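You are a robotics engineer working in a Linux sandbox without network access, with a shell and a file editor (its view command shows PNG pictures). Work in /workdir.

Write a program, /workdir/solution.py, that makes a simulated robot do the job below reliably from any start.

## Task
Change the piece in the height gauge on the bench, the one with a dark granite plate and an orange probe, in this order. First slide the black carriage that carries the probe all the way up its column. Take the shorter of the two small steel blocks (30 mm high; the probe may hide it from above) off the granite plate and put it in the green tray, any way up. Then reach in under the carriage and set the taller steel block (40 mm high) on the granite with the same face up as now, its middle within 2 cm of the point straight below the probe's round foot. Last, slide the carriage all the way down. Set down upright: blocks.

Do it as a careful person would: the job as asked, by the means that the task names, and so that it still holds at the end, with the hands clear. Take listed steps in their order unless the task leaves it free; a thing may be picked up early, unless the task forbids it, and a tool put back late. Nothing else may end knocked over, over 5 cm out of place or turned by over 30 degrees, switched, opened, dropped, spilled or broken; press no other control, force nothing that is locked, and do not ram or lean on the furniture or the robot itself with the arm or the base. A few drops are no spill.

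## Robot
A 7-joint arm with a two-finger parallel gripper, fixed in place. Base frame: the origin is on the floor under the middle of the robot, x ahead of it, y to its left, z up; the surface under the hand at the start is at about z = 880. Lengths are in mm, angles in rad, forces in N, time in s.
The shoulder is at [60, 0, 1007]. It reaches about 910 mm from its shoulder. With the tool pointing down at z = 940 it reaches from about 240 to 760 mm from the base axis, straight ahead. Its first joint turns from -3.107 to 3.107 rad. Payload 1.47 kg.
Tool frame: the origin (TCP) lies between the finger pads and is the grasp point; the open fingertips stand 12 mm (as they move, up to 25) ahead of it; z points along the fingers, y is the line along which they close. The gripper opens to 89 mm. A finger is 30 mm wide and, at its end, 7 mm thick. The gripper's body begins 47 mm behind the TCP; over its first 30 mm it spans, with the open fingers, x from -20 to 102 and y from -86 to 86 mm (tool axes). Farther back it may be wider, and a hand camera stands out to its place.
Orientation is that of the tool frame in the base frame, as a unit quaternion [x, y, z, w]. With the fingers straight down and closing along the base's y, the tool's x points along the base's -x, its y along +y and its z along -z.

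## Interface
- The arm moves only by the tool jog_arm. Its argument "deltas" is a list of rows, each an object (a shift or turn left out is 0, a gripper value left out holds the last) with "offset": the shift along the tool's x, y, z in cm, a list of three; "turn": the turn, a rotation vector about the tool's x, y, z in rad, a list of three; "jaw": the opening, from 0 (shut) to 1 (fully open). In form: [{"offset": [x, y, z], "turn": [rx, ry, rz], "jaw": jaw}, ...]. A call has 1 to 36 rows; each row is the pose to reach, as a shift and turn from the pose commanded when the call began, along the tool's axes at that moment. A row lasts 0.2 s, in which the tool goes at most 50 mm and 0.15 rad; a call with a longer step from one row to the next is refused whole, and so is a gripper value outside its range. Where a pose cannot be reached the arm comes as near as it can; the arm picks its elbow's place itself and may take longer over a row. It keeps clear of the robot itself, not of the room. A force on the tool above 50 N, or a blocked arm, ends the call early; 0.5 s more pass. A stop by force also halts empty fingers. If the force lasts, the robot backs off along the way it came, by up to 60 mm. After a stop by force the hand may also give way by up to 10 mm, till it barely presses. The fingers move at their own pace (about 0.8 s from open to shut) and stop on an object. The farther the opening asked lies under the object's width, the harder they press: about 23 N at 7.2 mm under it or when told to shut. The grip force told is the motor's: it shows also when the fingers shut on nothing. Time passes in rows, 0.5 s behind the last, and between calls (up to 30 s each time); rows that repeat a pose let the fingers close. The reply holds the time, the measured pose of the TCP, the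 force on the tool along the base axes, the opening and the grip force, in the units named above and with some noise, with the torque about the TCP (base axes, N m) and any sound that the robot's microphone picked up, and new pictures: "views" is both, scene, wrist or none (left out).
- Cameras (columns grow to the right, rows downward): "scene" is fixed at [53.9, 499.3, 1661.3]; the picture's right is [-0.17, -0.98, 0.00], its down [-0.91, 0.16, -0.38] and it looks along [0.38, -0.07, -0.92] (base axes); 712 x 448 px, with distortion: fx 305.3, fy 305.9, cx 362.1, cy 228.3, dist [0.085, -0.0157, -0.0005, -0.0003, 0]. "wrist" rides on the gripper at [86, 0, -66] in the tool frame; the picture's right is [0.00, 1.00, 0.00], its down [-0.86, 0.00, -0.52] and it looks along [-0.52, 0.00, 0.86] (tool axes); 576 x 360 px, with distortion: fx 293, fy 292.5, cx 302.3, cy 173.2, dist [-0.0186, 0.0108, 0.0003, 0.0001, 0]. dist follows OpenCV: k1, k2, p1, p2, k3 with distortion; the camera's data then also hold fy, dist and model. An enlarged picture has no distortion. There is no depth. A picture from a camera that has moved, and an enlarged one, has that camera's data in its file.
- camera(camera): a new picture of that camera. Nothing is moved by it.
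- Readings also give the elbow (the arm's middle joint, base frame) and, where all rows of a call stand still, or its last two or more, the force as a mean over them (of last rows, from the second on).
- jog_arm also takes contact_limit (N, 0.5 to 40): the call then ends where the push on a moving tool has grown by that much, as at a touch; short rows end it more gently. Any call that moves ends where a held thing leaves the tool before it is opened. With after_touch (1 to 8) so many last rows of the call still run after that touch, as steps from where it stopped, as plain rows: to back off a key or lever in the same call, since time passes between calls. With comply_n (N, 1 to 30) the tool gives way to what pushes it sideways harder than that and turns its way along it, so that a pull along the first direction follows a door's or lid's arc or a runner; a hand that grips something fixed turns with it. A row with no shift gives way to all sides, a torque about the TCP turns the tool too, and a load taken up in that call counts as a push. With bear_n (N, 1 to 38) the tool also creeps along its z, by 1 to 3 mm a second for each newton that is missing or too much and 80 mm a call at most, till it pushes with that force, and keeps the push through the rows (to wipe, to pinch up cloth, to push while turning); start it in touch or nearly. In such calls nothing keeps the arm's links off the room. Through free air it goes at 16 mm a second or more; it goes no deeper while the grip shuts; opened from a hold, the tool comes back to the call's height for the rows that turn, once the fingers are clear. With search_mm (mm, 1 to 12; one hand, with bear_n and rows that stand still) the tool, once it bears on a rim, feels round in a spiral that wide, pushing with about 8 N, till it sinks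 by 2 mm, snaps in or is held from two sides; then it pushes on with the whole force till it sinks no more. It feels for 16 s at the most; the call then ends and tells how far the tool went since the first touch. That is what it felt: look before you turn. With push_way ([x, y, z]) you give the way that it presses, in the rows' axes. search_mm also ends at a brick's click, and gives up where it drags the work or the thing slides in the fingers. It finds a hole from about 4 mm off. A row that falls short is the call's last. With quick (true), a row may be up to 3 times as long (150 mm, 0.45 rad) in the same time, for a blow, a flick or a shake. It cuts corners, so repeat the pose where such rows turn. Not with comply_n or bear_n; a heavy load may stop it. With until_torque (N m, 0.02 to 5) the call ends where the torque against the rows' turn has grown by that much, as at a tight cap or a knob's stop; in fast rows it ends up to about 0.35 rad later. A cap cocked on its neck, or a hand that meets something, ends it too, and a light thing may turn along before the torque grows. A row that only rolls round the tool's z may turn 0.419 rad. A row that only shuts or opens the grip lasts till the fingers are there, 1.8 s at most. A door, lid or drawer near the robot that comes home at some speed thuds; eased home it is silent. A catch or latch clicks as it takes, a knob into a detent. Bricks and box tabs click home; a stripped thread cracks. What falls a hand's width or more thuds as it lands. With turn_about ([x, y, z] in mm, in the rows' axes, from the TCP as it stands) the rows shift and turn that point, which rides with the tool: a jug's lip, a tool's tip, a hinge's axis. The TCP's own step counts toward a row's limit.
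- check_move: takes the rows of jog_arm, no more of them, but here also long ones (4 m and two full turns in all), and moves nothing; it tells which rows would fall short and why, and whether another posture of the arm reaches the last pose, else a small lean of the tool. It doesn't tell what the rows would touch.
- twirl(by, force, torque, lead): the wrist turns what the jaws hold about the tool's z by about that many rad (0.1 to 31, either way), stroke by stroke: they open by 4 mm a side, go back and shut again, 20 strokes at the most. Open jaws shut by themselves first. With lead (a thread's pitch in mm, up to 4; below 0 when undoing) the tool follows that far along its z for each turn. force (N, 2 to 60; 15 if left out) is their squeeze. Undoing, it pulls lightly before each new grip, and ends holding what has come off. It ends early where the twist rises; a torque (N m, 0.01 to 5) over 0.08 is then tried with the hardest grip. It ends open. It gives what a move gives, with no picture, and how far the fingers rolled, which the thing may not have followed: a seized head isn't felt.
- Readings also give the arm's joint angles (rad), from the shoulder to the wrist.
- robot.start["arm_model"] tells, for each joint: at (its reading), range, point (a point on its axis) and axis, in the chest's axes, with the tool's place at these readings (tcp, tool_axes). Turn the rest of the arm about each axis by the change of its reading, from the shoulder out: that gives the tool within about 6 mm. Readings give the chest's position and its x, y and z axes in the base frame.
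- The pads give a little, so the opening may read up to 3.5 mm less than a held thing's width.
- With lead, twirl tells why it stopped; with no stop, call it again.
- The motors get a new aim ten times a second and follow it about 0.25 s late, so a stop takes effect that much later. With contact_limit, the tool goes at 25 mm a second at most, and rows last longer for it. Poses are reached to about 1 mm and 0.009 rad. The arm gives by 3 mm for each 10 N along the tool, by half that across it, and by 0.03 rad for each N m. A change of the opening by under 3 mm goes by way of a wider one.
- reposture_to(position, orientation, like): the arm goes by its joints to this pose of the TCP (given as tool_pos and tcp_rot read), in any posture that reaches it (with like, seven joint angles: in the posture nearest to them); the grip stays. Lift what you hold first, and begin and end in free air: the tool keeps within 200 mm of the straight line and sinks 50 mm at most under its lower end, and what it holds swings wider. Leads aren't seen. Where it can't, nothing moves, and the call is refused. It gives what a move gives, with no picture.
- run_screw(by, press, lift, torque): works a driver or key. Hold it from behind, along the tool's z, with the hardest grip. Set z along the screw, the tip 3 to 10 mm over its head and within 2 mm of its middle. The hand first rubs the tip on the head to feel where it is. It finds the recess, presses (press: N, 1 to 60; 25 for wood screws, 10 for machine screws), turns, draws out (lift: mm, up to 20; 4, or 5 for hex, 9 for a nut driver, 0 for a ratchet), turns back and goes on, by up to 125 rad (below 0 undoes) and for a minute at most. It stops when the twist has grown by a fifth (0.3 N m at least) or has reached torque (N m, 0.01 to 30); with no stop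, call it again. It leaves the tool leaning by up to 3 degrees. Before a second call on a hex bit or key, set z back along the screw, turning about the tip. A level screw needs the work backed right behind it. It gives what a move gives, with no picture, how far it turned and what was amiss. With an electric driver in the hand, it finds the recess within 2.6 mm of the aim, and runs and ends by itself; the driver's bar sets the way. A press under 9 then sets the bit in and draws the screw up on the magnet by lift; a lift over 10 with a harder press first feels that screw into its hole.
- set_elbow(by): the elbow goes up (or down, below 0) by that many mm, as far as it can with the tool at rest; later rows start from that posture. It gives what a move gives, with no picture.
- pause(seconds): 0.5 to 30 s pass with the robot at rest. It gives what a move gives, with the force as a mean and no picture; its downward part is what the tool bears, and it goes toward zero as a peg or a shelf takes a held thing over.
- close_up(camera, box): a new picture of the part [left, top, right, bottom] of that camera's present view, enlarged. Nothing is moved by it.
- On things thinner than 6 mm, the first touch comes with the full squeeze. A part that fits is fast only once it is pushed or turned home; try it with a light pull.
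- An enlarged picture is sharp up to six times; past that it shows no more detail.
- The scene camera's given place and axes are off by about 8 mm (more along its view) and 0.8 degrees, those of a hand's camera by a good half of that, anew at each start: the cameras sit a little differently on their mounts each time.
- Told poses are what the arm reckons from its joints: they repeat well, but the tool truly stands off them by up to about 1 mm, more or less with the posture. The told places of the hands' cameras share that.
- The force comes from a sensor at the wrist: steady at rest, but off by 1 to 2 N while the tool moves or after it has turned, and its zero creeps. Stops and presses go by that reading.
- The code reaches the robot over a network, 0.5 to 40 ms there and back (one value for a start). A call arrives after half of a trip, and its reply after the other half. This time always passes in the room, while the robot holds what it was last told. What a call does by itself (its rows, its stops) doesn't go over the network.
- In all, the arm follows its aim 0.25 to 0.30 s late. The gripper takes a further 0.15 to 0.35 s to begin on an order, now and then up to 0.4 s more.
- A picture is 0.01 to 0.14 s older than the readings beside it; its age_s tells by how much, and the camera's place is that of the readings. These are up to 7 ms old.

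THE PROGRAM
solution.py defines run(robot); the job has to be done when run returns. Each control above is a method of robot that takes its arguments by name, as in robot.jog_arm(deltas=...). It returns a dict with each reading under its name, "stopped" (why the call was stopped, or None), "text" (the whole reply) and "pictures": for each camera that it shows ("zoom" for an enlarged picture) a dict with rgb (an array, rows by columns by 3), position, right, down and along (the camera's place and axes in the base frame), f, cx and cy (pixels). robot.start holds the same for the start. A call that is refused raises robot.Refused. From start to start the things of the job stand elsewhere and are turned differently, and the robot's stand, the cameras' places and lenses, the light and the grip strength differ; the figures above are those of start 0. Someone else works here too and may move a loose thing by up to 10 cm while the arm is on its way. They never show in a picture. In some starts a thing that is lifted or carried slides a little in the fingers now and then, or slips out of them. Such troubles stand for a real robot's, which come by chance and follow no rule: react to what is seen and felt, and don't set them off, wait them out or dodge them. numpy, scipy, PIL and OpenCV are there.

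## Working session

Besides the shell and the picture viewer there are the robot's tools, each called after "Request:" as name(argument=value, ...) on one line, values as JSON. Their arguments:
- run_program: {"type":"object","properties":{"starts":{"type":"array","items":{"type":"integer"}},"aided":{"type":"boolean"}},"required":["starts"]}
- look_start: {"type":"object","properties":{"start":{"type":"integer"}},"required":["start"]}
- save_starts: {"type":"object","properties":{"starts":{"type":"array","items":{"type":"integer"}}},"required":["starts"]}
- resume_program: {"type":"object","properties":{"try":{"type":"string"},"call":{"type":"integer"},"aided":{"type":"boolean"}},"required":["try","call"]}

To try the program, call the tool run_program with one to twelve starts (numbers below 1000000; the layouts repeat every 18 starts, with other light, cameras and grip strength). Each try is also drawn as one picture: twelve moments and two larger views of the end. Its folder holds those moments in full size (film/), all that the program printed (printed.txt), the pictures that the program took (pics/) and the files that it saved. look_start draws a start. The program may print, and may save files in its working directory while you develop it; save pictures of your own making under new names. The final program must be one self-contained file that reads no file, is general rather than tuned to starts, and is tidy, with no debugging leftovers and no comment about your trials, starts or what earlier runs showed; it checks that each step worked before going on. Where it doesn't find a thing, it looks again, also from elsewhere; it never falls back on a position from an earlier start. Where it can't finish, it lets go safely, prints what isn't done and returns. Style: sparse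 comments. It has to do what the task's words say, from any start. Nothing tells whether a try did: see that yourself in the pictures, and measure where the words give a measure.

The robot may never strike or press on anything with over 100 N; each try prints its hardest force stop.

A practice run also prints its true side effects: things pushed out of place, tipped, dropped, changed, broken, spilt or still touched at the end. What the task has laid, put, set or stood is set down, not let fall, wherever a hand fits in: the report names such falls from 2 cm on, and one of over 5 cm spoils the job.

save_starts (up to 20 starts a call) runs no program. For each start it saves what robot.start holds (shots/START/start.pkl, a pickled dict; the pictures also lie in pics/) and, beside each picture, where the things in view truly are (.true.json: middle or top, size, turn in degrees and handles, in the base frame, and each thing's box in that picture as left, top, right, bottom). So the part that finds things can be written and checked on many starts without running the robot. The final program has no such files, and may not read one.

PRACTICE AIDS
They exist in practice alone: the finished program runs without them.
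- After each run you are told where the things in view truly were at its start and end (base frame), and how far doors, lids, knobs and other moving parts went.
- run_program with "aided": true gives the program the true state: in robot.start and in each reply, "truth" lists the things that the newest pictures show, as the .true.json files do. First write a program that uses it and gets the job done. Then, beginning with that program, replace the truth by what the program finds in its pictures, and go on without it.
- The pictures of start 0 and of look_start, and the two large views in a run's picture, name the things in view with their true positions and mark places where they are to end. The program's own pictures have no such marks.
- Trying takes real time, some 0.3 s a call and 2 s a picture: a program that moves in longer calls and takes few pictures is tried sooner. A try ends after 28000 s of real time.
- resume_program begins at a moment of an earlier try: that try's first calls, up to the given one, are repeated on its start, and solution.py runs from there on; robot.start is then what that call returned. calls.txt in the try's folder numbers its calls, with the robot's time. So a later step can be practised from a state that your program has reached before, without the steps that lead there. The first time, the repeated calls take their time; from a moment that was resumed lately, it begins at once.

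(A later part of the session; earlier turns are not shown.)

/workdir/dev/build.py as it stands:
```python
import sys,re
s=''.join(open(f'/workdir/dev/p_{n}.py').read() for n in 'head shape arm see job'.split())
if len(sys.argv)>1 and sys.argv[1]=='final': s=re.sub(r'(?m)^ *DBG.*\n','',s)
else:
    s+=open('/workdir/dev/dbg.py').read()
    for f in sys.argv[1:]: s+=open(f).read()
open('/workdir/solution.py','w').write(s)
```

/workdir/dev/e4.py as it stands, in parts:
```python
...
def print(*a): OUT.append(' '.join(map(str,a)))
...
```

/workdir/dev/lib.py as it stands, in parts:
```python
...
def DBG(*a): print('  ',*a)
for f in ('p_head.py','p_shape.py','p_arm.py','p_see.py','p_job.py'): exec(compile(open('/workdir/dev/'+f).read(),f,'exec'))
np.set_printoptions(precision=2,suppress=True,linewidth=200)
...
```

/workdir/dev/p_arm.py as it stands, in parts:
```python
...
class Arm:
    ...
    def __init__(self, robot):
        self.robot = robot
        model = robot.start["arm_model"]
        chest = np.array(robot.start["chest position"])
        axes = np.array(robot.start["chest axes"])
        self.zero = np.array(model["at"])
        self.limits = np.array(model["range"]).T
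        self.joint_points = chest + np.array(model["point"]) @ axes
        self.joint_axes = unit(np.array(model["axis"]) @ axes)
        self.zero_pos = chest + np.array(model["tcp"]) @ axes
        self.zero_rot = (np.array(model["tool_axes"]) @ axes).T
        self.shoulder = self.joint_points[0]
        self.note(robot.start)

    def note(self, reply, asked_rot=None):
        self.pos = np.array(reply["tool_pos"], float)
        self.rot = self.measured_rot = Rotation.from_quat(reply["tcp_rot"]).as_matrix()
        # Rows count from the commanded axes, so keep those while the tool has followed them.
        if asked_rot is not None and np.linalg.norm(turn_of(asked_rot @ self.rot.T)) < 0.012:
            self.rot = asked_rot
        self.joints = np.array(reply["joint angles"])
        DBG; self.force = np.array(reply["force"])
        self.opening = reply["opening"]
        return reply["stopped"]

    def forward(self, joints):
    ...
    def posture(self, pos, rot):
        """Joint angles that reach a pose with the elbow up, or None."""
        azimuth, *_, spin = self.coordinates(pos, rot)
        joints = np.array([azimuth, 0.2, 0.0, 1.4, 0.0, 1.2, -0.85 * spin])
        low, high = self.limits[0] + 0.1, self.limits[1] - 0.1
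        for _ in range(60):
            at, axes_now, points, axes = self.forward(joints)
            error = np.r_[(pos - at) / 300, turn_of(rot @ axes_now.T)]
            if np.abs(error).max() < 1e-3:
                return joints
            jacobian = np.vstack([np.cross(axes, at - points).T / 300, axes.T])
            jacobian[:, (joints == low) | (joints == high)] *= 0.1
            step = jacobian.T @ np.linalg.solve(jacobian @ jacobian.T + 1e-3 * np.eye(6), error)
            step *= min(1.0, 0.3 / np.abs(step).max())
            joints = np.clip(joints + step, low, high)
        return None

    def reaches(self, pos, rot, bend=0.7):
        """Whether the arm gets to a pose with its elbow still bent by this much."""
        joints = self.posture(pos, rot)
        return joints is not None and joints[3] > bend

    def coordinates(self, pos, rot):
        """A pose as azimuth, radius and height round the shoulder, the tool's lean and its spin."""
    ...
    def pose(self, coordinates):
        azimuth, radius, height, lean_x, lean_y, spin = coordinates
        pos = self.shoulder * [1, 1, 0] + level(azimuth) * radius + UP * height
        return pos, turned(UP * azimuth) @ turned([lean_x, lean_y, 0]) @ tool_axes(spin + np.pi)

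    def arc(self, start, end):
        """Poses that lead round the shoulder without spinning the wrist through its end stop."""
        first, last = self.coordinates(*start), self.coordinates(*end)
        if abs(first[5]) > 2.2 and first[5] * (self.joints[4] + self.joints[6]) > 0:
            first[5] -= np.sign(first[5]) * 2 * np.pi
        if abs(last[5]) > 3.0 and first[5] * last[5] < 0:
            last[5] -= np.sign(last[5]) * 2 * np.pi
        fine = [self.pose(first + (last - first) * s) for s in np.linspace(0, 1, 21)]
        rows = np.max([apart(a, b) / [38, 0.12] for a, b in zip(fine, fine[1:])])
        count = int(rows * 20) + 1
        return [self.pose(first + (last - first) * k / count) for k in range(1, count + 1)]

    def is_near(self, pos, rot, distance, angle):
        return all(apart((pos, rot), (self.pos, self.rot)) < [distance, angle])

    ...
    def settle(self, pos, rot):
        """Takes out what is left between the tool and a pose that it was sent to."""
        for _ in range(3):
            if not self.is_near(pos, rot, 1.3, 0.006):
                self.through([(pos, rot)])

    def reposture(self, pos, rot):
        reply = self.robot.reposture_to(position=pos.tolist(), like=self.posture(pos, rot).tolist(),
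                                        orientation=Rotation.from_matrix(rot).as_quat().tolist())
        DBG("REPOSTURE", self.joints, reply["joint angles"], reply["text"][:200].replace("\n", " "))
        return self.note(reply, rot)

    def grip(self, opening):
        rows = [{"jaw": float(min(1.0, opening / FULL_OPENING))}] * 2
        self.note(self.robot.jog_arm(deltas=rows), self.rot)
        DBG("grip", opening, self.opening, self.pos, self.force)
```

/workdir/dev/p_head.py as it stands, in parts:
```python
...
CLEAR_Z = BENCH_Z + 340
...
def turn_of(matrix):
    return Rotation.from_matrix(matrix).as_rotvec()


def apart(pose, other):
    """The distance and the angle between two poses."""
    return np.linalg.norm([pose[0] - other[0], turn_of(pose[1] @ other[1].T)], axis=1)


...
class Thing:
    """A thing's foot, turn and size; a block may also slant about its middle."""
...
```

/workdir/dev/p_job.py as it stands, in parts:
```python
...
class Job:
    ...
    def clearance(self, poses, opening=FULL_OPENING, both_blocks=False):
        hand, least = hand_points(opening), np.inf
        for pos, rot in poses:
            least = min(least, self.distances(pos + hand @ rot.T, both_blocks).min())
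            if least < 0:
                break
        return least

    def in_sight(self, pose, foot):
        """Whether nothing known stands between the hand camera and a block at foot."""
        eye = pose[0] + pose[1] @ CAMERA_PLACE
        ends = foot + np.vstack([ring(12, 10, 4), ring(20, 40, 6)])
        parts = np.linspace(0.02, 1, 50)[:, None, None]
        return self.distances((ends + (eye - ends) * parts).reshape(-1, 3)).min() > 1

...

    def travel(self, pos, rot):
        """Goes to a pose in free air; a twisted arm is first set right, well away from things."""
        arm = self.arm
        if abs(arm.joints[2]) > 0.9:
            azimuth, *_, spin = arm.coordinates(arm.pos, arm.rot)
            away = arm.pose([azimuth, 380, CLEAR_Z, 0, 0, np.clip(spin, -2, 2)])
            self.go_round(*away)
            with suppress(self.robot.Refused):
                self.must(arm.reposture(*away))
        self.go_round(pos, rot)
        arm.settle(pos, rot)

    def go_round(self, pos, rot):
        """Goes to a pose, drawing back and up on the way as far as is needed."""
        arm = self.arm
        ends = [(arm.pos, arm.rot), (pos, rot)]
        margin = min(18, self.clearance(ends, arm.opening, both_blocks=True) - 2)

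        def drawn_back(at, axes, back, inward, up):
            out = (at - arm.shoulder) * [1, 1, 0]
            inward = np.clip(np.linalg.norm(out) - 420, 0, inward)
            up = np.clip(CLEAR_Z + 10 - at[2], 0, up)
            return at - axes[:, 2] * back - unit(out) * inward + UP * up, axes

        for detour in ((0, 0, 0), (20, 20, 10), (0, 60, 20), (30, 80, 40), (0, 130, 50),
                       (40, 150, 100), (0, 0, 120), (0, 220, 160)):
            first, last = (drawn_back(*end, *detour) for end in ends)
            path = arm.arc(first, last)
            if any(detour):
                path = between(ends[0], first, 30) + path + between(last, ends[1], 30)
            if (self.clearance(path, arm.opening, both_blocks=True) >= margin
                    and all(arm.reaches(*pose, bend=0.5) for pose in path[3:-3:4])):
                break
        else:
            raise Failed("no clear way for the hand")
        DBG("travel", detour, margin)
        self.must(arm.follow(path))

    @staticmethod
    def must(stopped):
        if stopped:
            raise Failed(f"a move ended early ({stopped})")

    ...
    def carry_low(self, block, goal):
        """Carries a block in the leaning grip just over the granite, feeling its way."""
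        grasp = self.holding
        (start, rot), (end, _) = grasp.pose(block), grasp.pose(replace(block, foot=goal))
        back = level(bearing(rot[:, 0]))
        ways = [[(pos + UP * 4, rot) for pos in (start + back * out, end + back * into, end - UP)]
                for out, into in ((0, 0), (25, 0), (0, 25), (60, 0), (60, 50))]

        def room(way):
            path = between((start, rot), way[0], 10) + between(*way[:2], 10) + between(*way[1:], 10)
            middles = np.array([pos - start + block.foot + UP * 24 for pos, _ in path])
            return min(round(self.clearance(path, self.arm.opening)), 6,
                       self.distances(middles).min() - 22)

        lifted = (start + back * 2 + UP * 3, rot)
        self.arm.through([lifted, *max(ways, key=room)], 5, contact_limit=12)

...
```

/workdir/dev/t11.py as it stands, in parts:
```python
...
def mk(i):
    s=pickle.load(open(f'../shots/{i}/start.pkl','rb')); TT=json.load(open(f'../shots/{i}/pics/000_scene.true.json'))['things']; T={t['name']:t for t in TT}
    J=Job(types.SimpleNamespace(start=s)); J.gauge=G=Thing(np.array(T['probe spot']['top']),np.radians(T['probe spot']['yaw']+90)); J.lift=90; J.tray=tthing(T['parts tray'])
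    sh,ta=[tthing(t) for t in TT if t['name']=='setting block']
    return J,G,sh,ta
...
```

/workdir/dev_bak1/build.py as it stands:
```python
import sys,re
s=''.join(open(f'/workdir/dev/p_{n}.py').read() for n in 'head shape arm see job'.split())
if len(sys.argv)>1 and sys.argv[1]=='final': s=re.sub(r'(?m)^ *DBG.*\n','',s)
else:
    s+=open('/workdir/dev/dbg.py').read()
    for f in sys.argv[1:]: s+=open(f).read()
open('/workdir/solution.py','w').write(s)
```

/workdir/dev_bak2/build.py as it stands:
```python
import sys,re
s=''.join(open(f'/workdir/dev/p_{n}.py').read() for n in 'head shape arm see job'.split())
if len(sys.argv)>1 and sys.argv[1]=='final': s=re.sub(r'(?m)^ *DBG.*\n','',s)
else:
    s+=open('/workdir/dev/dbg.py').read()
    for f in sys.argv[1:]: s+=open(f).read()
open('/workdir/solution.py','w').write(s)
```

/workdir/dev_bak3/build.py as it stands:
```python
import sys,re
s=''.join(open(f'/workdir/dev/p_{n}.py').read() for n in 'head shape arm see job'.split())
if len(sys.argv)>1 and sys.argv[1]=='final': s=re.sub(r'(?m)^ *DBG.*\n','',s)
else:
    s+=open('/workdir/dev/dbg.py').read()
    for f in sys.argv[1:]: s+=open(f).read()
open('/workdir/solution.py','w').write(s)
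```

```bash
cd /workdir/dev; cp -r ../dev ../dev_bak4; python3 - <<'EOF'
s=open('p_arm.py').read()
old=s[s.index("    def reposture(self, pos, rot):"):s.index("        DBG(\"REPOSTURE\"")]
new='''    def swing(self, *postures):
        """The tool's poses while the joints run straight through postures."""
        corners = [self.joints, *postures]
        return [self.forward(joints)[:2] for a, b in zip(corners, corners[1:])
                for joints in np.linspace(a, b, 20)]

    def reposture(self, joints):
        pos, rot, *_ = self.forward(joints)
        reply = self.robot.reposture_to(position=pos.tolist(), like=joints.tolist(),
                                        orientation=Rotation.from_matrix(rot).as_quat().tolist())
'''
s=s.replace(old,new); open('p_arm.py','w').write(s)
s=open('p_job.py').read()
old=s[s.index("    def travel(self, pos, rot):"):s.index("    def go_round(")]
new='''    def travel(self, pos, rot):
        """Goes to a pose in free air, and keeps the elbow from straying to one side."""
        arm = self.arm
        if abs(arm.joints[2]) > 0.9:
            self.untwist()
        self.go_round(pos, rot)
        posture = arm.posture(pos, rot)
        if posture is not None and abs(posture[2] - arm.joints[2]) > 0.4:
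            swing = arm.swing(posture)
            if (all(arm.is_near(*pose, 25, 0.15) for pose in swing)
                    and self.clearance(swing, arm.opening, both_blocks=True) > 12):
                self.reposture(posture)
        arm.settle(pos, rot)

    def untwist(self):
        """Sets a twisted arm right, well away from things."""
        arm = self.arm
        azimuth, *_, spin = arm.coordinates(arm.pos, arm.rot)
        away = arm.pose([azimuth, 380, CLEAR_Z, 0, 0, np.clip(spin, -2, 2)])
        posture = arm.posture(*away)

        def room(via):
            return self.clearance(arm.swing(via, posture)[2:], arm.opening, both_blocks=True)

        try:
            self.go_round(*away)
        except Failed:
            # With the rolling joints at their end stops, the bending ones have to lift the hand.
            bends = product((0, -0.3, 0.3), (0, -0.4, -0.8), (0, -0.5, 0.5))
            via = max((np.clip(arm.joints + [0, a, 0, b, 0, c, 0], *arm.limits) for a, b, c in bends),
                      key=room)
            DBG("VIA", via, room(via))
            if room(via) < 10:
                raise
            self.reposture(via)
        self.reposture(posture)

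    def reposture(self, joints):
        with suppress(self.robot.Refused):
            self.must(self.arm.reposture(joints))

'''
s=s.replace(old,new); open('p_job.py','w').write(s)
s=open('p_arm.py').read()
s=s.replace('''self.limits = np.array(model["range"]).T''','''self.limits = (np.array(model["range"]) + [0.1, -0.1]).T''')
s=s.replace('''low, high = self.limits[0] + 0.1, self.limits[1] - 0.1''','''low, high = self.limits''')
open('p_arm.py','w').write(s)
EOF
cat lib.py; grep -n limits p_*.py
cat > t22.py <<'EOF'
from t11 import *
import glob,re
out=[]
for f in sorted(glob.glob('/workdir/runs/01[1-6]*/out.txt')):
    n=int(f.split('start')[1].split('/')[0])%18
    if n in (4,16): continue
    J,G,sh,ta=mk(n); a=J.arm; L=open(f).read().split('\n')
    for i,l in enumerate(L):
        m=re.search(r'^jog (\d+) (\{.*?\}).* q \[(.*?)\]',l)
        if not m: continue
        q=np.array(m.group(3).split(),float)
        if i+1<len(L) and L[i+1].startswith('pic') and any(x.startswith('travel') for x in L[max(0,i-3):i]):
            a.joints=q; a.pos,a.rot=a.forward(q)[:2]; p=a.posture(a.pos,a.rot)
            if p is None: print('none',f,q); continue
            d=abs(p[2]-q[2])
            if d>0.4:
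                sw=a.swing(p); dev=np.max([apart(s,(a.pos,a.rot)) for s in sw],0)
                out.append((d,*dev,J.clearance(sw),J.clearance(sw[:1]),p[2]))
            else: out.append((d,0,0,99,99,p[2]))
o=np.array(out); print(len(o),(o[:,0]>0.4).sum(), 'p3 range',o[:,5].min(),o[:,5].max())
for lo,hi in ((.4,.5),(.5,.6),(.6,.7),(.7,.8),(.8,1),(1,1.5),(1.5,4)):
    k=o[(o[:,0]>lo)&(o[:,0]<=hi)]
    if len(k): print(lo,hi,len(k),'dev',np.percentile(k[:,1],[50,90,100]).round(),'ang',np.percentile(k[:,2],[50,90,100]).round(2),'clr',np.percentile(k[:,3],[0,10,50]).round())
EOF
python3 t22.py
```

```text
import types,pickle,time,glob,json,os
def DBG(*a): print('  ',*a)
for f in ('p_head.py','p_shape.py','p_arm.py','p_see.py','p_job.py'): exec(compile(open('/workdir/dev/'+f).read(),f,'exec'))
np.set_printoptions(precision=2,suppress=True,linewidth=200)
def mkview(l,mount=np.zeros(6)):
    return View(l[1],mount,types.SimpleNamespace(pos=l[3],measured_rot=l[4],opening=l[5]))
def tthing(t): return Thing(np.r_[t['centre'][:2],t['foot_top_z'][0]],np.radians(t['yaw']),tuple(t['size']))
def diff(a,b,per=np.pi): return np.r_[a.foot-b.foot,np.degrees(wrap(a.yaw-b.yaw,per))]
p_arm.py:12:        self.limits = (np.array(model["range"]) + [0.1, -0.1]).T
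p_arm.py:45:        low, high = self.limits
p_job.py:79:            via = max((np.clip(arm.joints + [0, a, 0, b, 0, c, 0], *arm.limits) for a, b, c in bends),
905 283 p3 range -1.3237729117952486 1.1902149435927272
0.4 0.5 91 dev [ 6. 14. 35.] ang [0.01 0.02 3.  ] clr [ 12.  33. 113.]
0.5 0.6 58 dev [ 7. 17. 29.] ang [0.01 0.02 2.98] clr [ 23.  32. 120.]
0.6 0.7 48 dev [ 7. 24. 35.] ang [0.01 0.03 0.04] clr [ 29.  58. 111.]
0.7 0.8 36 dev [15. 27. 51.] ang [0.03 0.04 0.05] clr [ 30.  37. 115.]
0.8 1 30 dev [22. 45. 75.] ang [0.05 0.08 0.09] clr [ 25.  56. 119.]
1 1.5 15 dev [ 33.  81. 112.] ang [0.08 3.03 3.06] clr [-8.  5. 56.]
1.5 4 5 dev [147. 173. 177.] ang [0.28 1.97 3.08] clr [32. 43. 61.]
```

```bash
cd /workdir/dev; cat > t23.py <<'EOF'
from t11 import *
import glob,re
def posture2(self,pos,rot,w):
        azimuth, *_, spin = self.coordinates(pos, rot)
        joints = np.array([azimuth, 0.2, 0.0, 1.4, 0.0, 1.2, -0.85 * spin])
        low, high = self.limits
        for _ in range(60):
            at, axes_now, points, axes = self.forward(joints)
            error = np.r_[(pos - at) / 300, turn_of(rot @ axes_now.T)]
            if np.abs(error).max() < 1e-3:
                return joints
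            jacobian = np.vstack([np.cross(axes, at - points).T / 300, axes.T])
            jacobian[:, (joints == low) | (joints == high)] *= 0.1
            jacobian[:,2]*=w
            step = jacobian.T @ np.linalg.solve(jacobian @ jacobian.T + 1e-3 * np.eye(6), error)
            step *= min(1.0, 0.3 / np.abs(step).max())
            joints = np.clip(joints + step, low, high)
out=[]
for f in sorted(glob.glob('/workdir/runs/01[1-6]*/out.txt')):
    n=int(f.split('start')[1].split('/')[0])%18
    if n in (4,16): continue
    J,G,sh,ta=mk(n); a=J.arm; L=open(f).read().split('\n')
    for i,l in enumerate(L):
        m=re.search(r'^jog (\d+) (\{.*?\}).* q \[(.*?)\]',l)
        if not m: continue
        q=np.array(m.group(3).split(),float)
        if i+1<len(L) and L[i+1].startswith('pic') and any(x.startswith('travel') for x in L[max(0,i-3):i]):
            hover=any(x.startswith('CONFIRM') for x in L[i:i+5])
            a.joints=q; a.pos,a.rot=a.forward(q)[:2]; p=a.posture(a.pos,a.rot); p0=posture2(a,a.pos,a.rot,0)
            if hover and (abs(p[2])>0.25 or p0 is None or abs(q[2])>0.6):
                dv=lambda p: None if p is None else np.max([apart(s,(a.pos,a.rot)) for s in a.swing(p)],0)
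                print(f.split('/')[3],q,p,dv(p),p0,dv(p0))
print(a.limits)
EOF
python3 t23.py | cut -c1-220
```

```text
011_start10 [ 1.35  0.67 -1.15  1.16  0.61  1.65 -0.  ] [ 0.67  0.42 -0.    1.19  0.01  1.52  0.32] [40.01  0.1 ] [0.67 0.42 0.   1.19 0.   1.52 0.32] [40.18  0.1 ]
011_start5 [ 0.1   0.07  0.94  1.7  -0.07  1.4  -1.81] [ 0.98  0.04  0.03  1.7  -0.01  1.4  -1.85] [3.67 0.01] [ 1.    0.04  0.    1.7  -0.01  1.4  -1.85] [3.95 0.01]
011_start6 [-0.65  0.56 -0.64  1.07  0.33  1.6   0.34] [-1.04  0.49 -0.    1.08  0.01  1.56  0.5 ] [10.21  0.02] [-1.04  0.49  0.    1.08  0.01  1.56  0.5 ] [10.36  0.02]
011_start6 [ 0.04  0.09 -1.05  1.84  0.08  1.26 -0.37] [-0.97  0.05  0.    1.84 -0.    1.26 -0.31] [6.43 0.01] [-0.97  0.05  0.    1.84 -0.    1.26 -0.31] [6.4  0.01]
011_start6 [ 0.28  0.22 -1.27  2.07  0.32  0.29  3.06] [-0.97  0.07 -0.01  2.07 -0.26  0.28 -2.8 ] [30.57  2.99] [-0.97  0.07  0.    2.07 -0.26  0.28 -2.8 ] [30.72  2.99]
011_start7 [ 0.23  0.66 -1.4   1.84  1.04  0.57  2.63] [-0.95  0.18 -0.01  1.92 -0.27  0.33 -2.79] [107.73   3.05] [-0.97  0.18  0.    1.92 -0.27  0.33 -2.79] [108.83   3.05]
012_start110 [ 0.79  0.43 -1.65  2.1   0.97  0.47  2.46] [ 0.55 -0.1  -1.32  2.17 -0.25  0.27 -2.95] [29.91  3.  ] None None
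012_start110 [-0.31 -0.88 -0.65  2.43 -0.48  1.49  0.34] [-1.23 -0.65 -0.    2.46  0.    1.34 -0.18] [20.61  0.03] [-1.24 -0.65  0.    2.46  0.01  1.34 -0.18] [20.75  0.03]
012_start111 [ 0.61 -0.03  0.17  2.19  0.07  0.25  3.06] [-0.29 -0.06  1.07  2.19  0.21  0.26  2.95] [4.4  0.01] None None
012_start114 [-0.58  0.58 -0.76  1.09  0.39  1.6   0.07] [-1.04  0.48 -0.    1.1   0.    1.55  0.27] [15.13  0.04] [-1.04  0.48  0.    1.1   0.    1.55  0.27] [15.22  0.04]
012_start114 [ 0.02 -0.2  -0.78  2.03 -0.15  1.25  0.56] [-0.82 -0.14 -0.    2.03 -0.    1.24  0.44] [7.75 0.02] [-0.83 -0.14  0.    2.03 -0.    1.24  0.44] [7.79 0.02]
012_start115 [-0.01  0.36 -1.02  1.89  0.47  0.36  2.98] [-0.96  0.2  -0.01  1.9  -0.27  0.33 -2.78] [31.29  2.99] [-0.97  0.2   0.    1.9  -0.27  0.33 -2.78] [31.91  2.99]
013_start117 [ 1.73  0.31 -1.1   1.93  0.78  0.41  2.51] [ 0.7   0.14 -0.    1.98  0.18  0.29  2.92] [33.29  0.07] [0.7  0.14 0.   1.98 0.17 0.29 2.93] [33.41  0.07]
013_start117 [ 1.03  0.1  -0.7   1.8   0.07  1.27  1.71] [ 0.38  0.08 -0.02  1.8   0.    1.27  1.76] [2.9  0.01] [0.36 0.08 0.   1.8  0.   1.27 1.76] [3.05 0.01]
013_start118 [ 1.34  0.67 -1.12  1.14  0.59  1.65 -0.03] [ 0.69  0.44 -0.    1.17 -0.    1.53  0.28] [37.44  0.09] [ 0.69  0.44  0.    1.17 -0.01  1.53  0.28] [37.57  0.09]
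013_start118 [ 1.32  0.03 -0.7   1.84  0.02  1.28  0.63] [ 0.64  0.02 -0.01  1.84 -0.    1.28  0.65] [0.91 0.  ] [ 0.63  0.02  0.    1.84 -0.    1.28  0.65] [0.93 0.  ]
013_start118 [ 1.74 -0.39 -0.74  2.31 -1.09  0.83 -1.75] [ 0.77 -0.29  0.11  2.35 -0.74  0.59 -1.97] [17.72  0.02] [ 0.89 -0.28  0.    2.35 -0.78  0.61 -1.94] [14.47  0.02]
013_start119 [ 0.28 -0.59 -0.71  2.29 -0.39  1.35 -0.64] [-0.61 -0.42  0.    2.31 -0.01  1.26 -1.  ] [17.52  0.03] [-0.61 -0.42  0.    2.31 -0.01  1.26 -1.  ] [17.34  0.03]
013_start119 [ 0.46 -0.56 -0.83  2.22 -0.41  1.34 -0.62] [-0.57 -0.35  0.    2.24  0.01  1.25 -1.  ] [24.21  0.05] [-0.56 -0.35  0.    2.24  0.    1.25 -1.  ] [24.15  0.05]
014_start3 [ 0.81 -0.02 -0.04  2.17  0.07  0.27  3.06] [-0.42 -0.05  1.19  2.17  0.21  0.28  2.95] [6.45 0.01] None None
014_start3 [ 0.69  0.13 -0.66  1.76  0.08  1.28  0.21] [ 0.07  0.1  -0.    1.76 -0.    1.28  0.27] [3.47 0.01] [ 0.07  0.1   0.    1.76 -0.    1.28  0.27] [3.5  0.01]
014_start5 [ 0.16 -0.46  0.82  2.41 -0.18  0.44 -2.38] [ 0.93 -0.3   0.11  2.37 -0.74  0.58 -1.98] [15.33  0.03] [ 1.05 -0.3   0.    2.36 -0.79  0.6  -1.94] [18.98  0.03]
015_start2001 [ 2.36 -0.47 -1.49  2.09 -0.98  0.48 -2.49] [-0.36 -0.06  1.13  2.16  0.21  0.27  2.95] [147.29   3.08] None None
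015_start2001 [ 0.84  0.15 -0.83  1.76  0.12  1.28  0.19] [ 0.07  0.1  -0.    1.76  0.    1.27  0.27] [6.42 0.01] [0.07 0.1  0.   1.76 0.   1.27 0.28] [6.47 0.01]
015_start2003 [ 0.17 -0.47  0.82  2.41 -0.19  0.45 -2.35] [ 0.94 -0.3   0.11  2.36 -0.76  0.6  -1.95] [15.48  0.03] [ 1.06 -0.3   0.    2.36 -0.8   0.62 -1.91] [19.28  0.03]
015_start2004 [-0.52  0.66 -0.93  1.04  0.52  1.65  0.2 ] [-1.03  0.51 -0.    1.06  0.    1.57  0.45] [24.11  0.06] [-1.04  0.51  0.    1.06  0.    1.57  0.45] [24.3   0.06]
015_start2004 [-1.03  0.38 -0.7   1.5   0.25  1.35  0.  ] [-1.59  0.31 -0.    1.51  0.    1.33  0.16] [10.69  0.02] [-1.59  0.31  0.    1.51  0.    1.33  0.16] [10.74  0.02]
016_start3601 [ 0.41  0.25  0.64  1.49 -0.15  1.45  1.46] [ 0.97  0.21 -0.02  1.49  0.    1.44  1.36] [6.27 0.01] [ 0.95  0.21  0.    1.49 -0.    1.44  1.36] [5.97 0.01]
016_start3602 [ 0.78  0.46 -1.64  2.1   0.98  0.47  2.48] [ 0.46 -0.06 -1.23  2.17 -0.22  0.26 -2.95] [35.1  3. ] None None
016_start3607 [ 0.22  0.68 -1.4   1.83  1.09  0.59  2.58] [-0.96  0.19 -0.01  1.91 -0.23  0.31 -2.84] [111.64   3.06] [-0.96  0.19  0.    1.91 -0.23  0.31 -2.84] [112.27   3.06]
016_start3613 [ 1.89  0.05 -1.04  2.06 -0.6   0.45 -2.23] [ 0.87  0.03 -0.01  2.05 -0.68  0.47 -2.18] [4.33 0.01] [ 0.86  0.03  0.    2.05 -0.68  0.47 -2.18] [4.37 0.01]
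[[-2.95 -1.92 -2.95  0.05 -2.95 -1.56 -2.95]
 [ 2.95  1.96  2.95  3.06  2.95  3.01  2.95]]
```

```bash
cd /workdir/dev; python3 - <<'EOF'
s=open('p_arm.py').read()
s=s.replace("if abs(last[5]) > 3.0 and first[5] * last[5] < 0:","if min(abs(first[5]), abs(last[5])) > 3.0 and first[5] * last[5] < 0:")
open('p_arm.py','w').write(s)
s=open('p_job.py').read()
s=s.replace("abs(posture[2] - arm.joints[2]) > 0.4:","abs(arm.joints[2]) > abs(posture[2]) + 0.4:").replace("arm.is_near(*pose, 25, 0.15)","arm.is_near(*pose, 30, 0.15)")
s=s.replace('''            bends = product((0, -0.3, 0.3), (0, -0.4, -0.8), (0, -0.5, 0.5))
            via = max((np.clip(arm.joints + [0, a, 0, b, 0, c, 0], *arm.limits) for a, b, c in bends),
                      key=room)
''','''            bends = product([0], (0, -0.3, 0.3), [0], (0, -0.4, -0.8), [0], (0, -0.5, 0.5), [0])
            via = max((np.clip(arm.joints + bend, *arm.limits) for bend in bends), key=room)
''')
open('p_job.py','w').write(s)
EOF
cat > t24.py <<'EOF'
from t11 import *
J,G,sh,ta=mk(13); a=J.arm; J.places={SHORT:np.array([437,369,930.]),TALL:ta.foot}
a.joints=np.array([3.061, 0.646, -2.079, 2.634, 0.604, 0.246, -3.039]); a.pos,a.rot=a.forward(a.joints)[:2]
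azimuth, *_, spin = a.coordinates(a.pos, a.rot)
away = a.pose([azimuth, 380, CLEAR_Z, 0, 0, np.clip(spin, -2, 2)]); p=a.posture(*away); print(p,a.pos)
for b in product([0], (0, -0.3, 0.3), [0], (0, -0.4, -0.8), [0], (0, -0.5, 0.5), [0]):
    via=np.clip(a.joints+b,*a.limits); sw=a.swing(via,p)
    print(b[1::2], round(J.clearance(sw[2:],89,True)), sw[19][0], np.min([s[0][2] for s in sw]).round(), np.max([np.hypot(*(s[0]-a.shoulder)[:2]) for s in sw]).round())
EOF
python3 t24.py
```

```text
[ 0.81 -0.2   0.01  1.52  0.    1.83 -2.  ] [371.23 341.06 984.02]
(0, 0, 0) 0 [405.77 306.   984.02] 870.0 472.0
(0, 0, -0.5) -15 [ 436.1   327.5  1106.27] 910.0 539.0
(0, 0, 0.5) 0 [324.47 265.65 894.08] 847.0 462.0
(0, -0.4, 0) 16 [ 384.39  450.85 1175.6 ] 974.0 577.0
(0, -0.4, -0.5) 39 [ 382.24  445.22 1303.23] 984.0 625.0
(0, -0.4, 0.5) 2 [ 335.71  421.29 1061.21] 943.0 505.0
(0, -0.8, 0) 45 [ 289.68  535.5  1380.55] 984.0 640.0
(0, -0.8, -0.5) 49 [ 261.9   496.99 1499.17] 984.0 672.0
(0, -0.8, 0.5) 41 [ 274.63  528.22 1253.87] 984.0 587.0
(-0.3, 0, 0) -3 [386.72 309.6  901.48] 878.0 478.0
(-0.3, 0, -0.5) -5 [ 451.41  324.61 1010.64] 934.0 540.0
(-0.3, 0, 0.5) -2 [282.48 273.6  836.95] 837.0 462.0
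(-0.3, -0.4, 0) 28 [ 423.07  443.53 1098.66] 984.0 579.0
(-0.3, -0.4, -0.5) 38 [ 458.02  430.89 1220.91] 984.0 624.0
(-0.3, -0.4, 0.5) 20 [ 343.03  419.91 1001.9 ] 968.0 506.0
(-0.3, -0.8, 0) 38 [ 392.65  516.02 1326.61] 984.0 637.0
(-0.3, -0.8, -0.5) 41 [ 400.19  470.82 1445.89] 984.0 662.0
(-0.3, -0.8, 0.5) 34 [ 341.4   515.59 1209.56] 984.0 589.0
(0.3, 0, 0) -2 [ 400.01  307.09 1068.61] 848.0 474.0
(0.3, 0, -0.5) -7 [ 393.71  335.52 1193.02] 876.0 539.0
(0.3, 0, 0.5) -7 [347.99 261.2  961.3 ] 834.0 462.0
(0.3, -0.4, 0) -2 [ 325.1   462.07 1237.46] 932.0 575.0
(0.3, -0.4, -0.5) 15 [ 285.93  463.44 1359.08] 967.0 627.0
(0.3, -0.4, 0.5) -13 [ 311.49  425.87 1115.68] 908.0 505.0
(0.3, -0.8, 0) 51 [ 175.65  557.08 1401.11] 984.0 646.0
(0.3, -0.8, -0.5) 57 [ 114.31  524.91 1508.48] 984.0 683.0
(0.3, -0.8, 0.5) 48 [ 197.97  542.72 1276.12] 984.0 589.0
```

```bash
cd /workdir/dev; python3 - <<'EOF'
s=open('p_job.py').read()
s=s.replace('''            return self.clearance(arm.swing(via, posture)[2:], arm.opening, both_blocks=True)
''','''            swing = arm.swing(via, posture)[2:]
            return min(25, self.clearance(swing, arm.opening, both_blocks=True))
''')
open('p_job.py','w').write(s)
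EOF
cat > x_stuck.py <<'EOF'

_run2 = run
def run(robot):
    job = Job(robot)
    job.gauge = Thing(np.array([551., 481, 930]), np.radians(45)); job.lift = 90
    job.tray = Thing(np.array([177., 318, 880]), np.radians(-45), TRAY)
    job.places = {SHORT: np.array([437., 369, 930]), TALL: np.array([332., 132, 880])}
    job.untwist()
    robot.start.update(robot.pause(seconds=0.5))
    _run2(robot)
EOF
python3 build.py x_stuck.py
```

```text
(no output)
```

Request:
resume_program(try="016_start3613", call=64)

```text
start 3613: the program crashed; ended at 111 s after 3 calls; force stops 1, the hardest at 50 N; side effects: comparator carriage was not taken as far as it goes; picture: runs/020_start3613/film.png
truly, at the start (base frame, mm): probe carriage middle [593.0, 526.0, 1107.0], slid to 40.0 (shut 0.0, open 90.0); setting block middle [567.0, 475.0, 945.0], turned -155.0 degrees; parts tray middle [177.0, 318.0, 905.0], turned -45.0 degrees; setting block middle [332.0, 132.0, 900.0], turned 136.0 degrees; probe spot top [551.0, 481.0, 930.0], turned -45.0 degrees
truly, at the end (base frame, mm): probe carriage middle [593.0, 526.0, 1147.0], slid to 0.0 (shut 0.0, open 90.0); setting block middle [513.0, 310.0, 945.0], turned -178.0 degrees; parts tray middle [177.0, 318.0, 905.0], turned -45.0 degrees; setting block middle [332.0, 132.0, 900.0], turned 136.0 degrees; probe spot top [551.0, 481.0, 930.0], turned -45.0 degrees; route card middle [633.0, 131.0, 880.0], turned -42.0 degrees; probe plunger middle [551.0, 481.0, 1042.0], slid to -0.0 (shut 0.0, open 60.0); rubber stamp middle [764.0, 311.0, 919.0], turned -45.0 degrees; zero button middle [786.0, 482.0, 985.0], slid to -0.0 (shut 0.0, open 3.0); sponge middle [750.0, 14.0, 896.0];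 ink pad middle [848.0, 184.0, 888.0], turned -45.0 degrees; calibration pallet middle [250.0, 639.0, 953.0], turned -45.0 degrees
truly, parts that move: probe carriage slides from 0 (shut) to 90 (open) mm: 40 at the start, 0 to 40 on the way, 0 at the end; probe plunger slides from 0 (shut) to 60 (open) mm: -0 at the start, -0 to -0 on the way, -0 at the end; zero button slides from 0 (shut) to 3 (open) mm: -0 at the start, -0 to -0 on the way, -0 at the end
Traceback (most recent call last):
  File "solution.py", line 1456, in run
    job.untwist()
    ~~~~~~~~~~~^^
  File "solution.py", line 850, in untwist
    self.reposture(posture)
    ~~~~~~~~~~~~~~^^^^^^^^^
  File "solution.py", line 854, in reposture
    self.must(self.arm.reposture(joints))
    ~~~~~~~~~^^^^^^^^^^^^^^^^^^^^^^^^^^^^
  File "solution.py", line 885, in must
    raise Failed(f"a move ended early ({stopped})")
<run_path>.Failed: a move ended early (the force on the tool passed its limit at 50 N (the readings are from after the stop); the commanded pose is now the measured one)
```

```bash
cd /workdir/runs/020_start3613; ls; tail -5 calls.txt; cat printed.txt | head
```

```text
calls.txt
film
film.png
printed.txt
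solution.py
62 103.0 s jog_arm
63 104.8 s jog_arm
64 106.6 s jog_arm
65 107.4 s jog_arm
66 111.0 s reposture_to
Traceback (most recent call last):
  File "solution.py", line 1456, in run
    job.untwist()
    ~~~~~~~~~~~^^
  File "solution.py", line 850, in untwist
    self.reposture(posture)
```

View /workdir/runs/020_start3613/film.png

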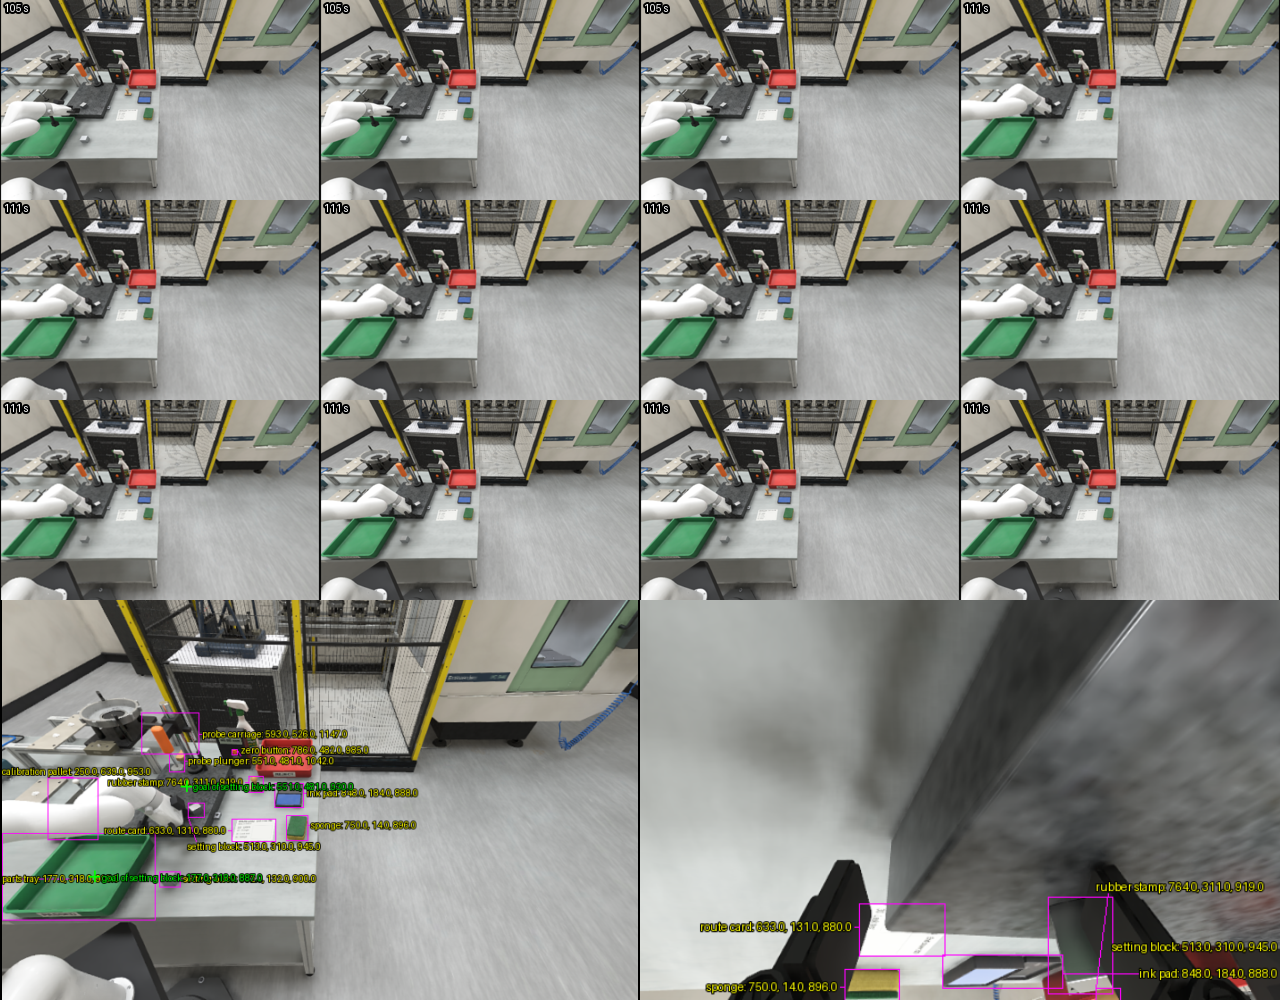

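```bash
cd /workdir/dev; cat > x_stuck.py <<'EOF'

def run(robot):
    job = Job(robot); arm = job.arm
    for bend in ((0,-0.4,-0.5),(0,-0.4,0),(-0.3,-0.4,0),(0,-0.2,0),(0,-0.1,0)):
        b=np.zeros(7); b[1::2]=bend
        via=np.clip(arm.joints+b,*arm.limits)
        try:
            print(bend, via, arm.reposture(via), arm.joints, arm.pos); break
        except robot.Refused as e:
            print(bend, "refused", e)
EOF
python3 build.py x_stuck.py
```

```text
(no output)
```

Request:
resume_program(try="016_start3613", call=64)

```text
start 3613: the program ran to its end; ended at 109 s after 3 calls; force stops 0; side effects: comparator carriage was not taken as far as it goes; picture: runs/021_start3613/film.png
truly, at the start (base frame, mm): probe carriage middle [593.0, 526.0, 1107.0], slid to 40.0 (shut 0.0, open 90.0); setting block middle [567.0, 475.0, 945.0], turned -155.0 degrees; parts tray middle [177.0, 318.0, 905.0], turned -45.0 degrees; setting block middle [332.0, 132.0, 900.0], turned 136.0 degrees; probe spot top [551.0, 481.0, 930.0], turned -45.0 degrees
truly, at the end (base frame, mm): probe carriage middle [593.0, 526.0, 1147.0], slid to 0.0 (shut 0.0, open 90.0); setting block middle [437.0, 369.0, 945.0], turned -156.0 degrees; parts tray middle [177.0, 318.0, 905.0], turned -45.0 degrees; setting block middle [332.0, 132.0, 900.0], turned 136.0 degrees; probe spot top [551.0, 481.0, 930.0], turned -45.0 degrees; probe plunger middle [551.0, 481.0, 1042.0], slid to -0.0 (shut 0.0, open 60.0); calibration pallet middle [250.0, 639.0, 953.0], turned -45.0 degrees; right swing clamp of pallet twenty-three middle [491.0, 771.0, 1134.0], turned to 0.0 degrees (shut 0.0, open 95.0); zero button middle [786.0, 482.0, 985.0],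 slid to -0.0 (shut 0.0, open 3.0); rubber stamp middle [764.0, 311.0, 919.0], turned -45.0 degrees; parts brush middle [643.0, 743.0, 897.0], turned 43.0 degrees; route card middle [633.0, 131.0, 880.0], turned -42.0 degrees; fixture pallet middle [478.0, 867.0, 1065.0], turned -45.0 degrees; cast housing middle [497.0, 886.0, 1102.0], turned -27.0 degrees
truly, parts that move: probe carriage slides from 0 (shut) to 90 (open) mm: 40 at the start, 0 to 40 on the way, 0 at the end; probe plunger slides from 0 (shut) to 60 (open) mm: -0 at the start, -0 to -0 on the way, -0 at the end; zero button slides from 0 (shut) to 3 (open) mm: -0 at the start, -0 to -0 on the way, -0 at the end; right swing clamp of pallet twenty-three turns from 0 (shut) to 95 (open) degrees: 0 at the start, 0 to 0 on the way, 0 at the end
(0, -0.4, -0.5) refused it found no way there; nothing moved
(0, -0.4, 0) refused it found no way there; nothing moved
(-0.3, -0.4, 0) [ 2.95  0.35 -2.08  2.23  0.6   0.25 -2.95] None [ 2.93  0.36 -2.06  2.23  0.62  0.25 -2.97] [ 423.   443.4 1098.5]
```

```bash
cd /workdir/dev; python3 - <<'EOF'
s=open('p_arm.py').read()
old=s[s.index("    def reposture(self, joints):"):s.index("    def grip(")]
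new='''    def reposture(self, joints):
        """Goes to a posture by the joints; tells whether it got there."""
        pos, rot, *_ = self.forward(joints)
        try:
            reply = self.robot.reposture_to(
                position=pos.tolist(), orientation=Rotation.from_matrix(rot).as_quat().tolist(),
                like=joints.tolist())
        except self.robot.Refused:
            DBG("REPOSTURE refused", self.joints, joints)
            return False
        DBG("REPOSTURE", self.joints, joints, np.array(reply["joint angles"]) - joints, "dt", reply["time"] - self.time, "dq", np.abs(self.joints - joints).max(), reply["stopped"])
        return not self.note(reply, rot)

'''
s=s.replace(old,new).replace('''DBG; self.force = np.array(reply["force"])''','''DBG; self.force = np.array(reply["force"]); self.time = reply["time"]''')
open('p_arm.py','w').write(s)
s=open('p_job.py').read()
old=s[s.index("    def travel(self, pos, rot):"):s.index("    def go_round(")]
new='''    def travel(self, pos, rot):
        """Goes to a pose in free air, and keeps the elbow from straying to one side."""
        arm = self.arm
        if abs(arm.joints[2]) > 0.9:
            self.untwist()
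        self.go_round(pos, rot)
        posture = arm.posture(pos, rot)
        if posture is not None and abs(arm.joints[2]) > abs(posture[2]) + 0.4:
            swing = arm.swing(posture)
            if all(arm.is_near(*pose, 30, 0.15) for pose in swing) and self.room(swing) > 15:
                arm.reposture(posture)
        arm.settle(pos, rot)

    def untwist(self):
        """Sets a badly twisted arm right, well away from things."""
        arm = self.arm
        azimuth, *_, spin = arm.coordinates(arm.pos, arm.rot)
        away = arm.pose([azimuth, 380, CLEAR_Z, 0, 0, np.clip(spin, -2, 2)])
        posture = arm.posture(*away)
        try:
            self.go_round(*away)
        except Failed:
            # With the rolling joints at their end stops, the bending ones have to lift the hand.
            bends = product([0], (0, -0.3, 0.3), [0], (0, -0.4, -0.8), [0], (0, -0.5, 0.5), [0])
            if not any(self.room(arm.swing(lifted, posture)[2:]) > 20 and arm.reposture(lifted)
                       for lifted in np.clip(arm.joints + list(bends), *arm.limits)):
                raise
        arm.reposture(posture)

'''
s=s.replace(old,new)
s=s.replace('''    def in_sight(self''','''    def room(self, path):
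        return self.clearance(path, self.arm.opening, both_blocks=True)

    def in_sight(self''')
s=s.replace("margin = min(18, self.clearance(ends, arm.opening, both_blocks=True) - 2)","margin = min(18, self.room(ends) - 2)")
s=s.replace('''            if (self.clearance(path, arm.opening, both_blocks=True) >= margin
                    and all(arm.reaches(*pose, bend=0.5) for pose in path[3:-3:4])):''','''            if (self.room(path) >= margin
                    and all(arm.reaches(*pose, bend=0.5) for pose in path[3:-3:4])):''')
s=s.replace("        def room(way):","        def leeway(way):").replace("max(ways, key=room)","max(ways, key=leeway)")
open('p_job.py','w').write(s)
EOF
cat > x_stuck.py <<'EOF'

_run2 = run
def run(robot):
    job = Job(robot)
    job.gauge = Thing(np.array([551., 481, 930]), np.radians(45)); job.lift = 90
    job.tray = Thing(np.array([177., 318, 880]), np.radians(-45), TRAY)
    job.places = {SHORT: np.array([437., 369, 930]), TALL: np.array([332., 132, 880])}
    job.untwist()
    robot.start.update(robot.pause(seconds=0.5))
    _run2(robot)
EOF
python3 build.py x_stuck.py; cat sm.sh
```

```text
#!/bin/bash
./ev.sh "$1" 'GRASP|TIP|PERCH|BLOCK|left the tool|REPOST|READING|LABEL|rejected|TRAY' 130 | sed -E 's/REPOSTURE.*/RP/; s/\) 2 \[.*//; s/^jog [0-9]+ \{[^}]*\} (\[[^]]*\]).*row ([0-9]+).*/SLIP\1r\2/; s/GRASP G\(turn -?[0-9]+ tilt /g/; s/ h[0-9]+ o[0-9]+\)//; s/ 7.00//; s/BLOCK /B/; s/ T\(/ /; s/rejected.*/rej/; s/([0-9]{2,3})\.[0-9] /\1 /g; s/ 35x30x30/ S/; s/ 35x30x40/ T/; s/ 250x250x50\)//' | tr '\n' '|' | sed 's/==/\n==/g'
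```

Request:
resume_program(try="016_start3613", call=64)

```text
start 3613: the program ran to its end; ended at 325 s after 153 calls; force stops 0; side effects: none; picture: runs/022_start3613/film.png
truly, at the start (base frame, mm): probe carriage middle [593.0, 526.0, 1107.0], slid to 40.0 (shut 0.0, open 90.0); setting block middle [567.0, 475.0, 945.0], turned -155.0 degrees; parts tray middle [177.0, 318.0, 905.0], turned -45.0 degrees; setting block middle [332.0, 132.0, 900.0], turned 136.0 degrees; probe spot top [551.0, 481.0, 930.0], turned -45.0 degrees
truly, at the end (base frame, mm): probe carriage middle [593.0, 526.0, 1057.0], slid to 90.0 (shut 0.0, open 90.0); setting block middle [175.0, 316.0, 899.0], turned -156.0 degrees; parts tray middle [177.0, 318.0, 905.0], turned -45.0 degrees; setting block middle [551.0, 482.0, 950.0], turned 108.0 degrees; probe spot top [551.0, 481.0, 930.0], turned -45.0 degrees; probe plunger middle [551.0, 481.0, 992.0], slid to 40.0 (shut 0.0, open 60.0); right swing clamp of pallet twenty-three middle [491.0, 771.0, 1134.0], turned to 0.0 degrees (shut 0.0, open 95.0); calibration pallet middle [250.0, 639.0, 953.0], turned -45.0 degrees; zero button middle [786.0, 482.0, 985.0], slid to -0.0 (shut 0.0, open 3.0); parts brush middle [643.0, 743.0, 897.0], turned 43.0 degrees; fixture pallet middle [478.0, 867.0, 1065.0], turned -45.0 degrees; cast housing middle [497.0, 886.0, 1102.0], turned -27.0 degrees; rubber stamp middle [764.0, 311.0, 919.0], turned -45.0 degrees
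truly, parts that move: probe carriage slides from 0 (shut) to 90 (open) mm: 40 at the start, 0 to 90 on the way, 90 at the end; probe plunger slides from 0 (shut) to 60 (open) mm: -0 at the start, -0 to 40 on the way, 40 at the end; zero button slides from 0 (shut) to 3 (open) mm: -0 at the start, -0 to -0 on the way, -0 at the end; right swing clamp of pallet twenty-three turns from 0 (shut) to 95 (open) degrees: 0 at the start, 0 to 0 on the way, 0 at the end; spray bottle trigger turns from 0 (shut) to 20 (open) degrees: -0 at the start, -0 to -0 on the way, -0 at the end; left swing clamp of pallet twenty-three turns from 0 (shut) to 95 (open) degrees: 0 at the start, 0 to 0 on the way, 0 at the end
Done: short block in the tray, tall block under the probe, carriage down.
```

```bash
cd /workdir/dev; grep REPOST ../runs/022*/out.txt | cut -c1-200; python3 build.py
```

```text
REPOSTURE refused [ 3.06  0.65 -2.09  2.63  0.6   0.26 -3.04] [ 2.95  0.65 -2.09  2.23  0.6  -0.24 -2.95]
REPOSTURE refused [ 3.06  0.65 -2.09  2.63  0.6   0.26 -3.04] [ 2.95  0.65 -2.09  1.83  0.6   0.26 -2.95]
REPOSTURE refused [ 3.06  0.65 -2.09  2.63  0.6   0.26 -3.04] [ 2.95  0.65 -2.09  1.83  0.6  -0.24 -2.95]
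REPOSTURE refused [ 3.06  0.65 -2.09  2.63  0.6   0.26 -3.04] [ 2.95  0.65 -2.09  1.83  0.6   0.76 -2.95]
REPOSTURE [ 3.06  0.65 -2.09  2.63  0.6   0.26 -3.04] [ 2.95  0.35 -2.09  2.23  0.6   0.26 -2.95] [-0.03  0.01  0.02 -0.01  0.01  0.01 -0.  ] dt 2.00 dq 0.40 None
REPOSTURE [ 2.92  0.36 -2.06  2.22  0.62  0.27 -2.96] [ 0.81 -0.2   0.01  1.52  0.    1.83 -2.  ] [-0.01  0.    0.01 -0.    0.    0.   -0.  ] dt 3.30 dq 2.11 None
REPOSTURE [ 0.14 -0.28  0.43  1.76  0.24  1.09  1.33] [ 0.67 -0.25 -0.01  1.77  0.06  1.07  1.44] [ 0.03  0.   -0.02 -0.   -0.01 -0.    0.01] dt 1.30 dq 0.53 None
REPOSTURE [ 0.95 -0.51 -0.4   1.85 -0.28  1.42  0.24] [ 0.33 -0.45  0.    1.86 -0.    1.38  0.  ] [-0.01  0.    0.01  0.    0.   -0.   -0.  ] dt 1.50 dq 0.63 None
REPOSTURE [ 0.35  0.23  0.55  1.42 -0.13  1.42 -0.39] [ 0.82  0.2   0.01  1.42 -0.01  1.42 -0.48] [-0.01  0.    0.02 -0.01 -0.    0.01  0.  ] dt 1.40 dq 0.55 None
```

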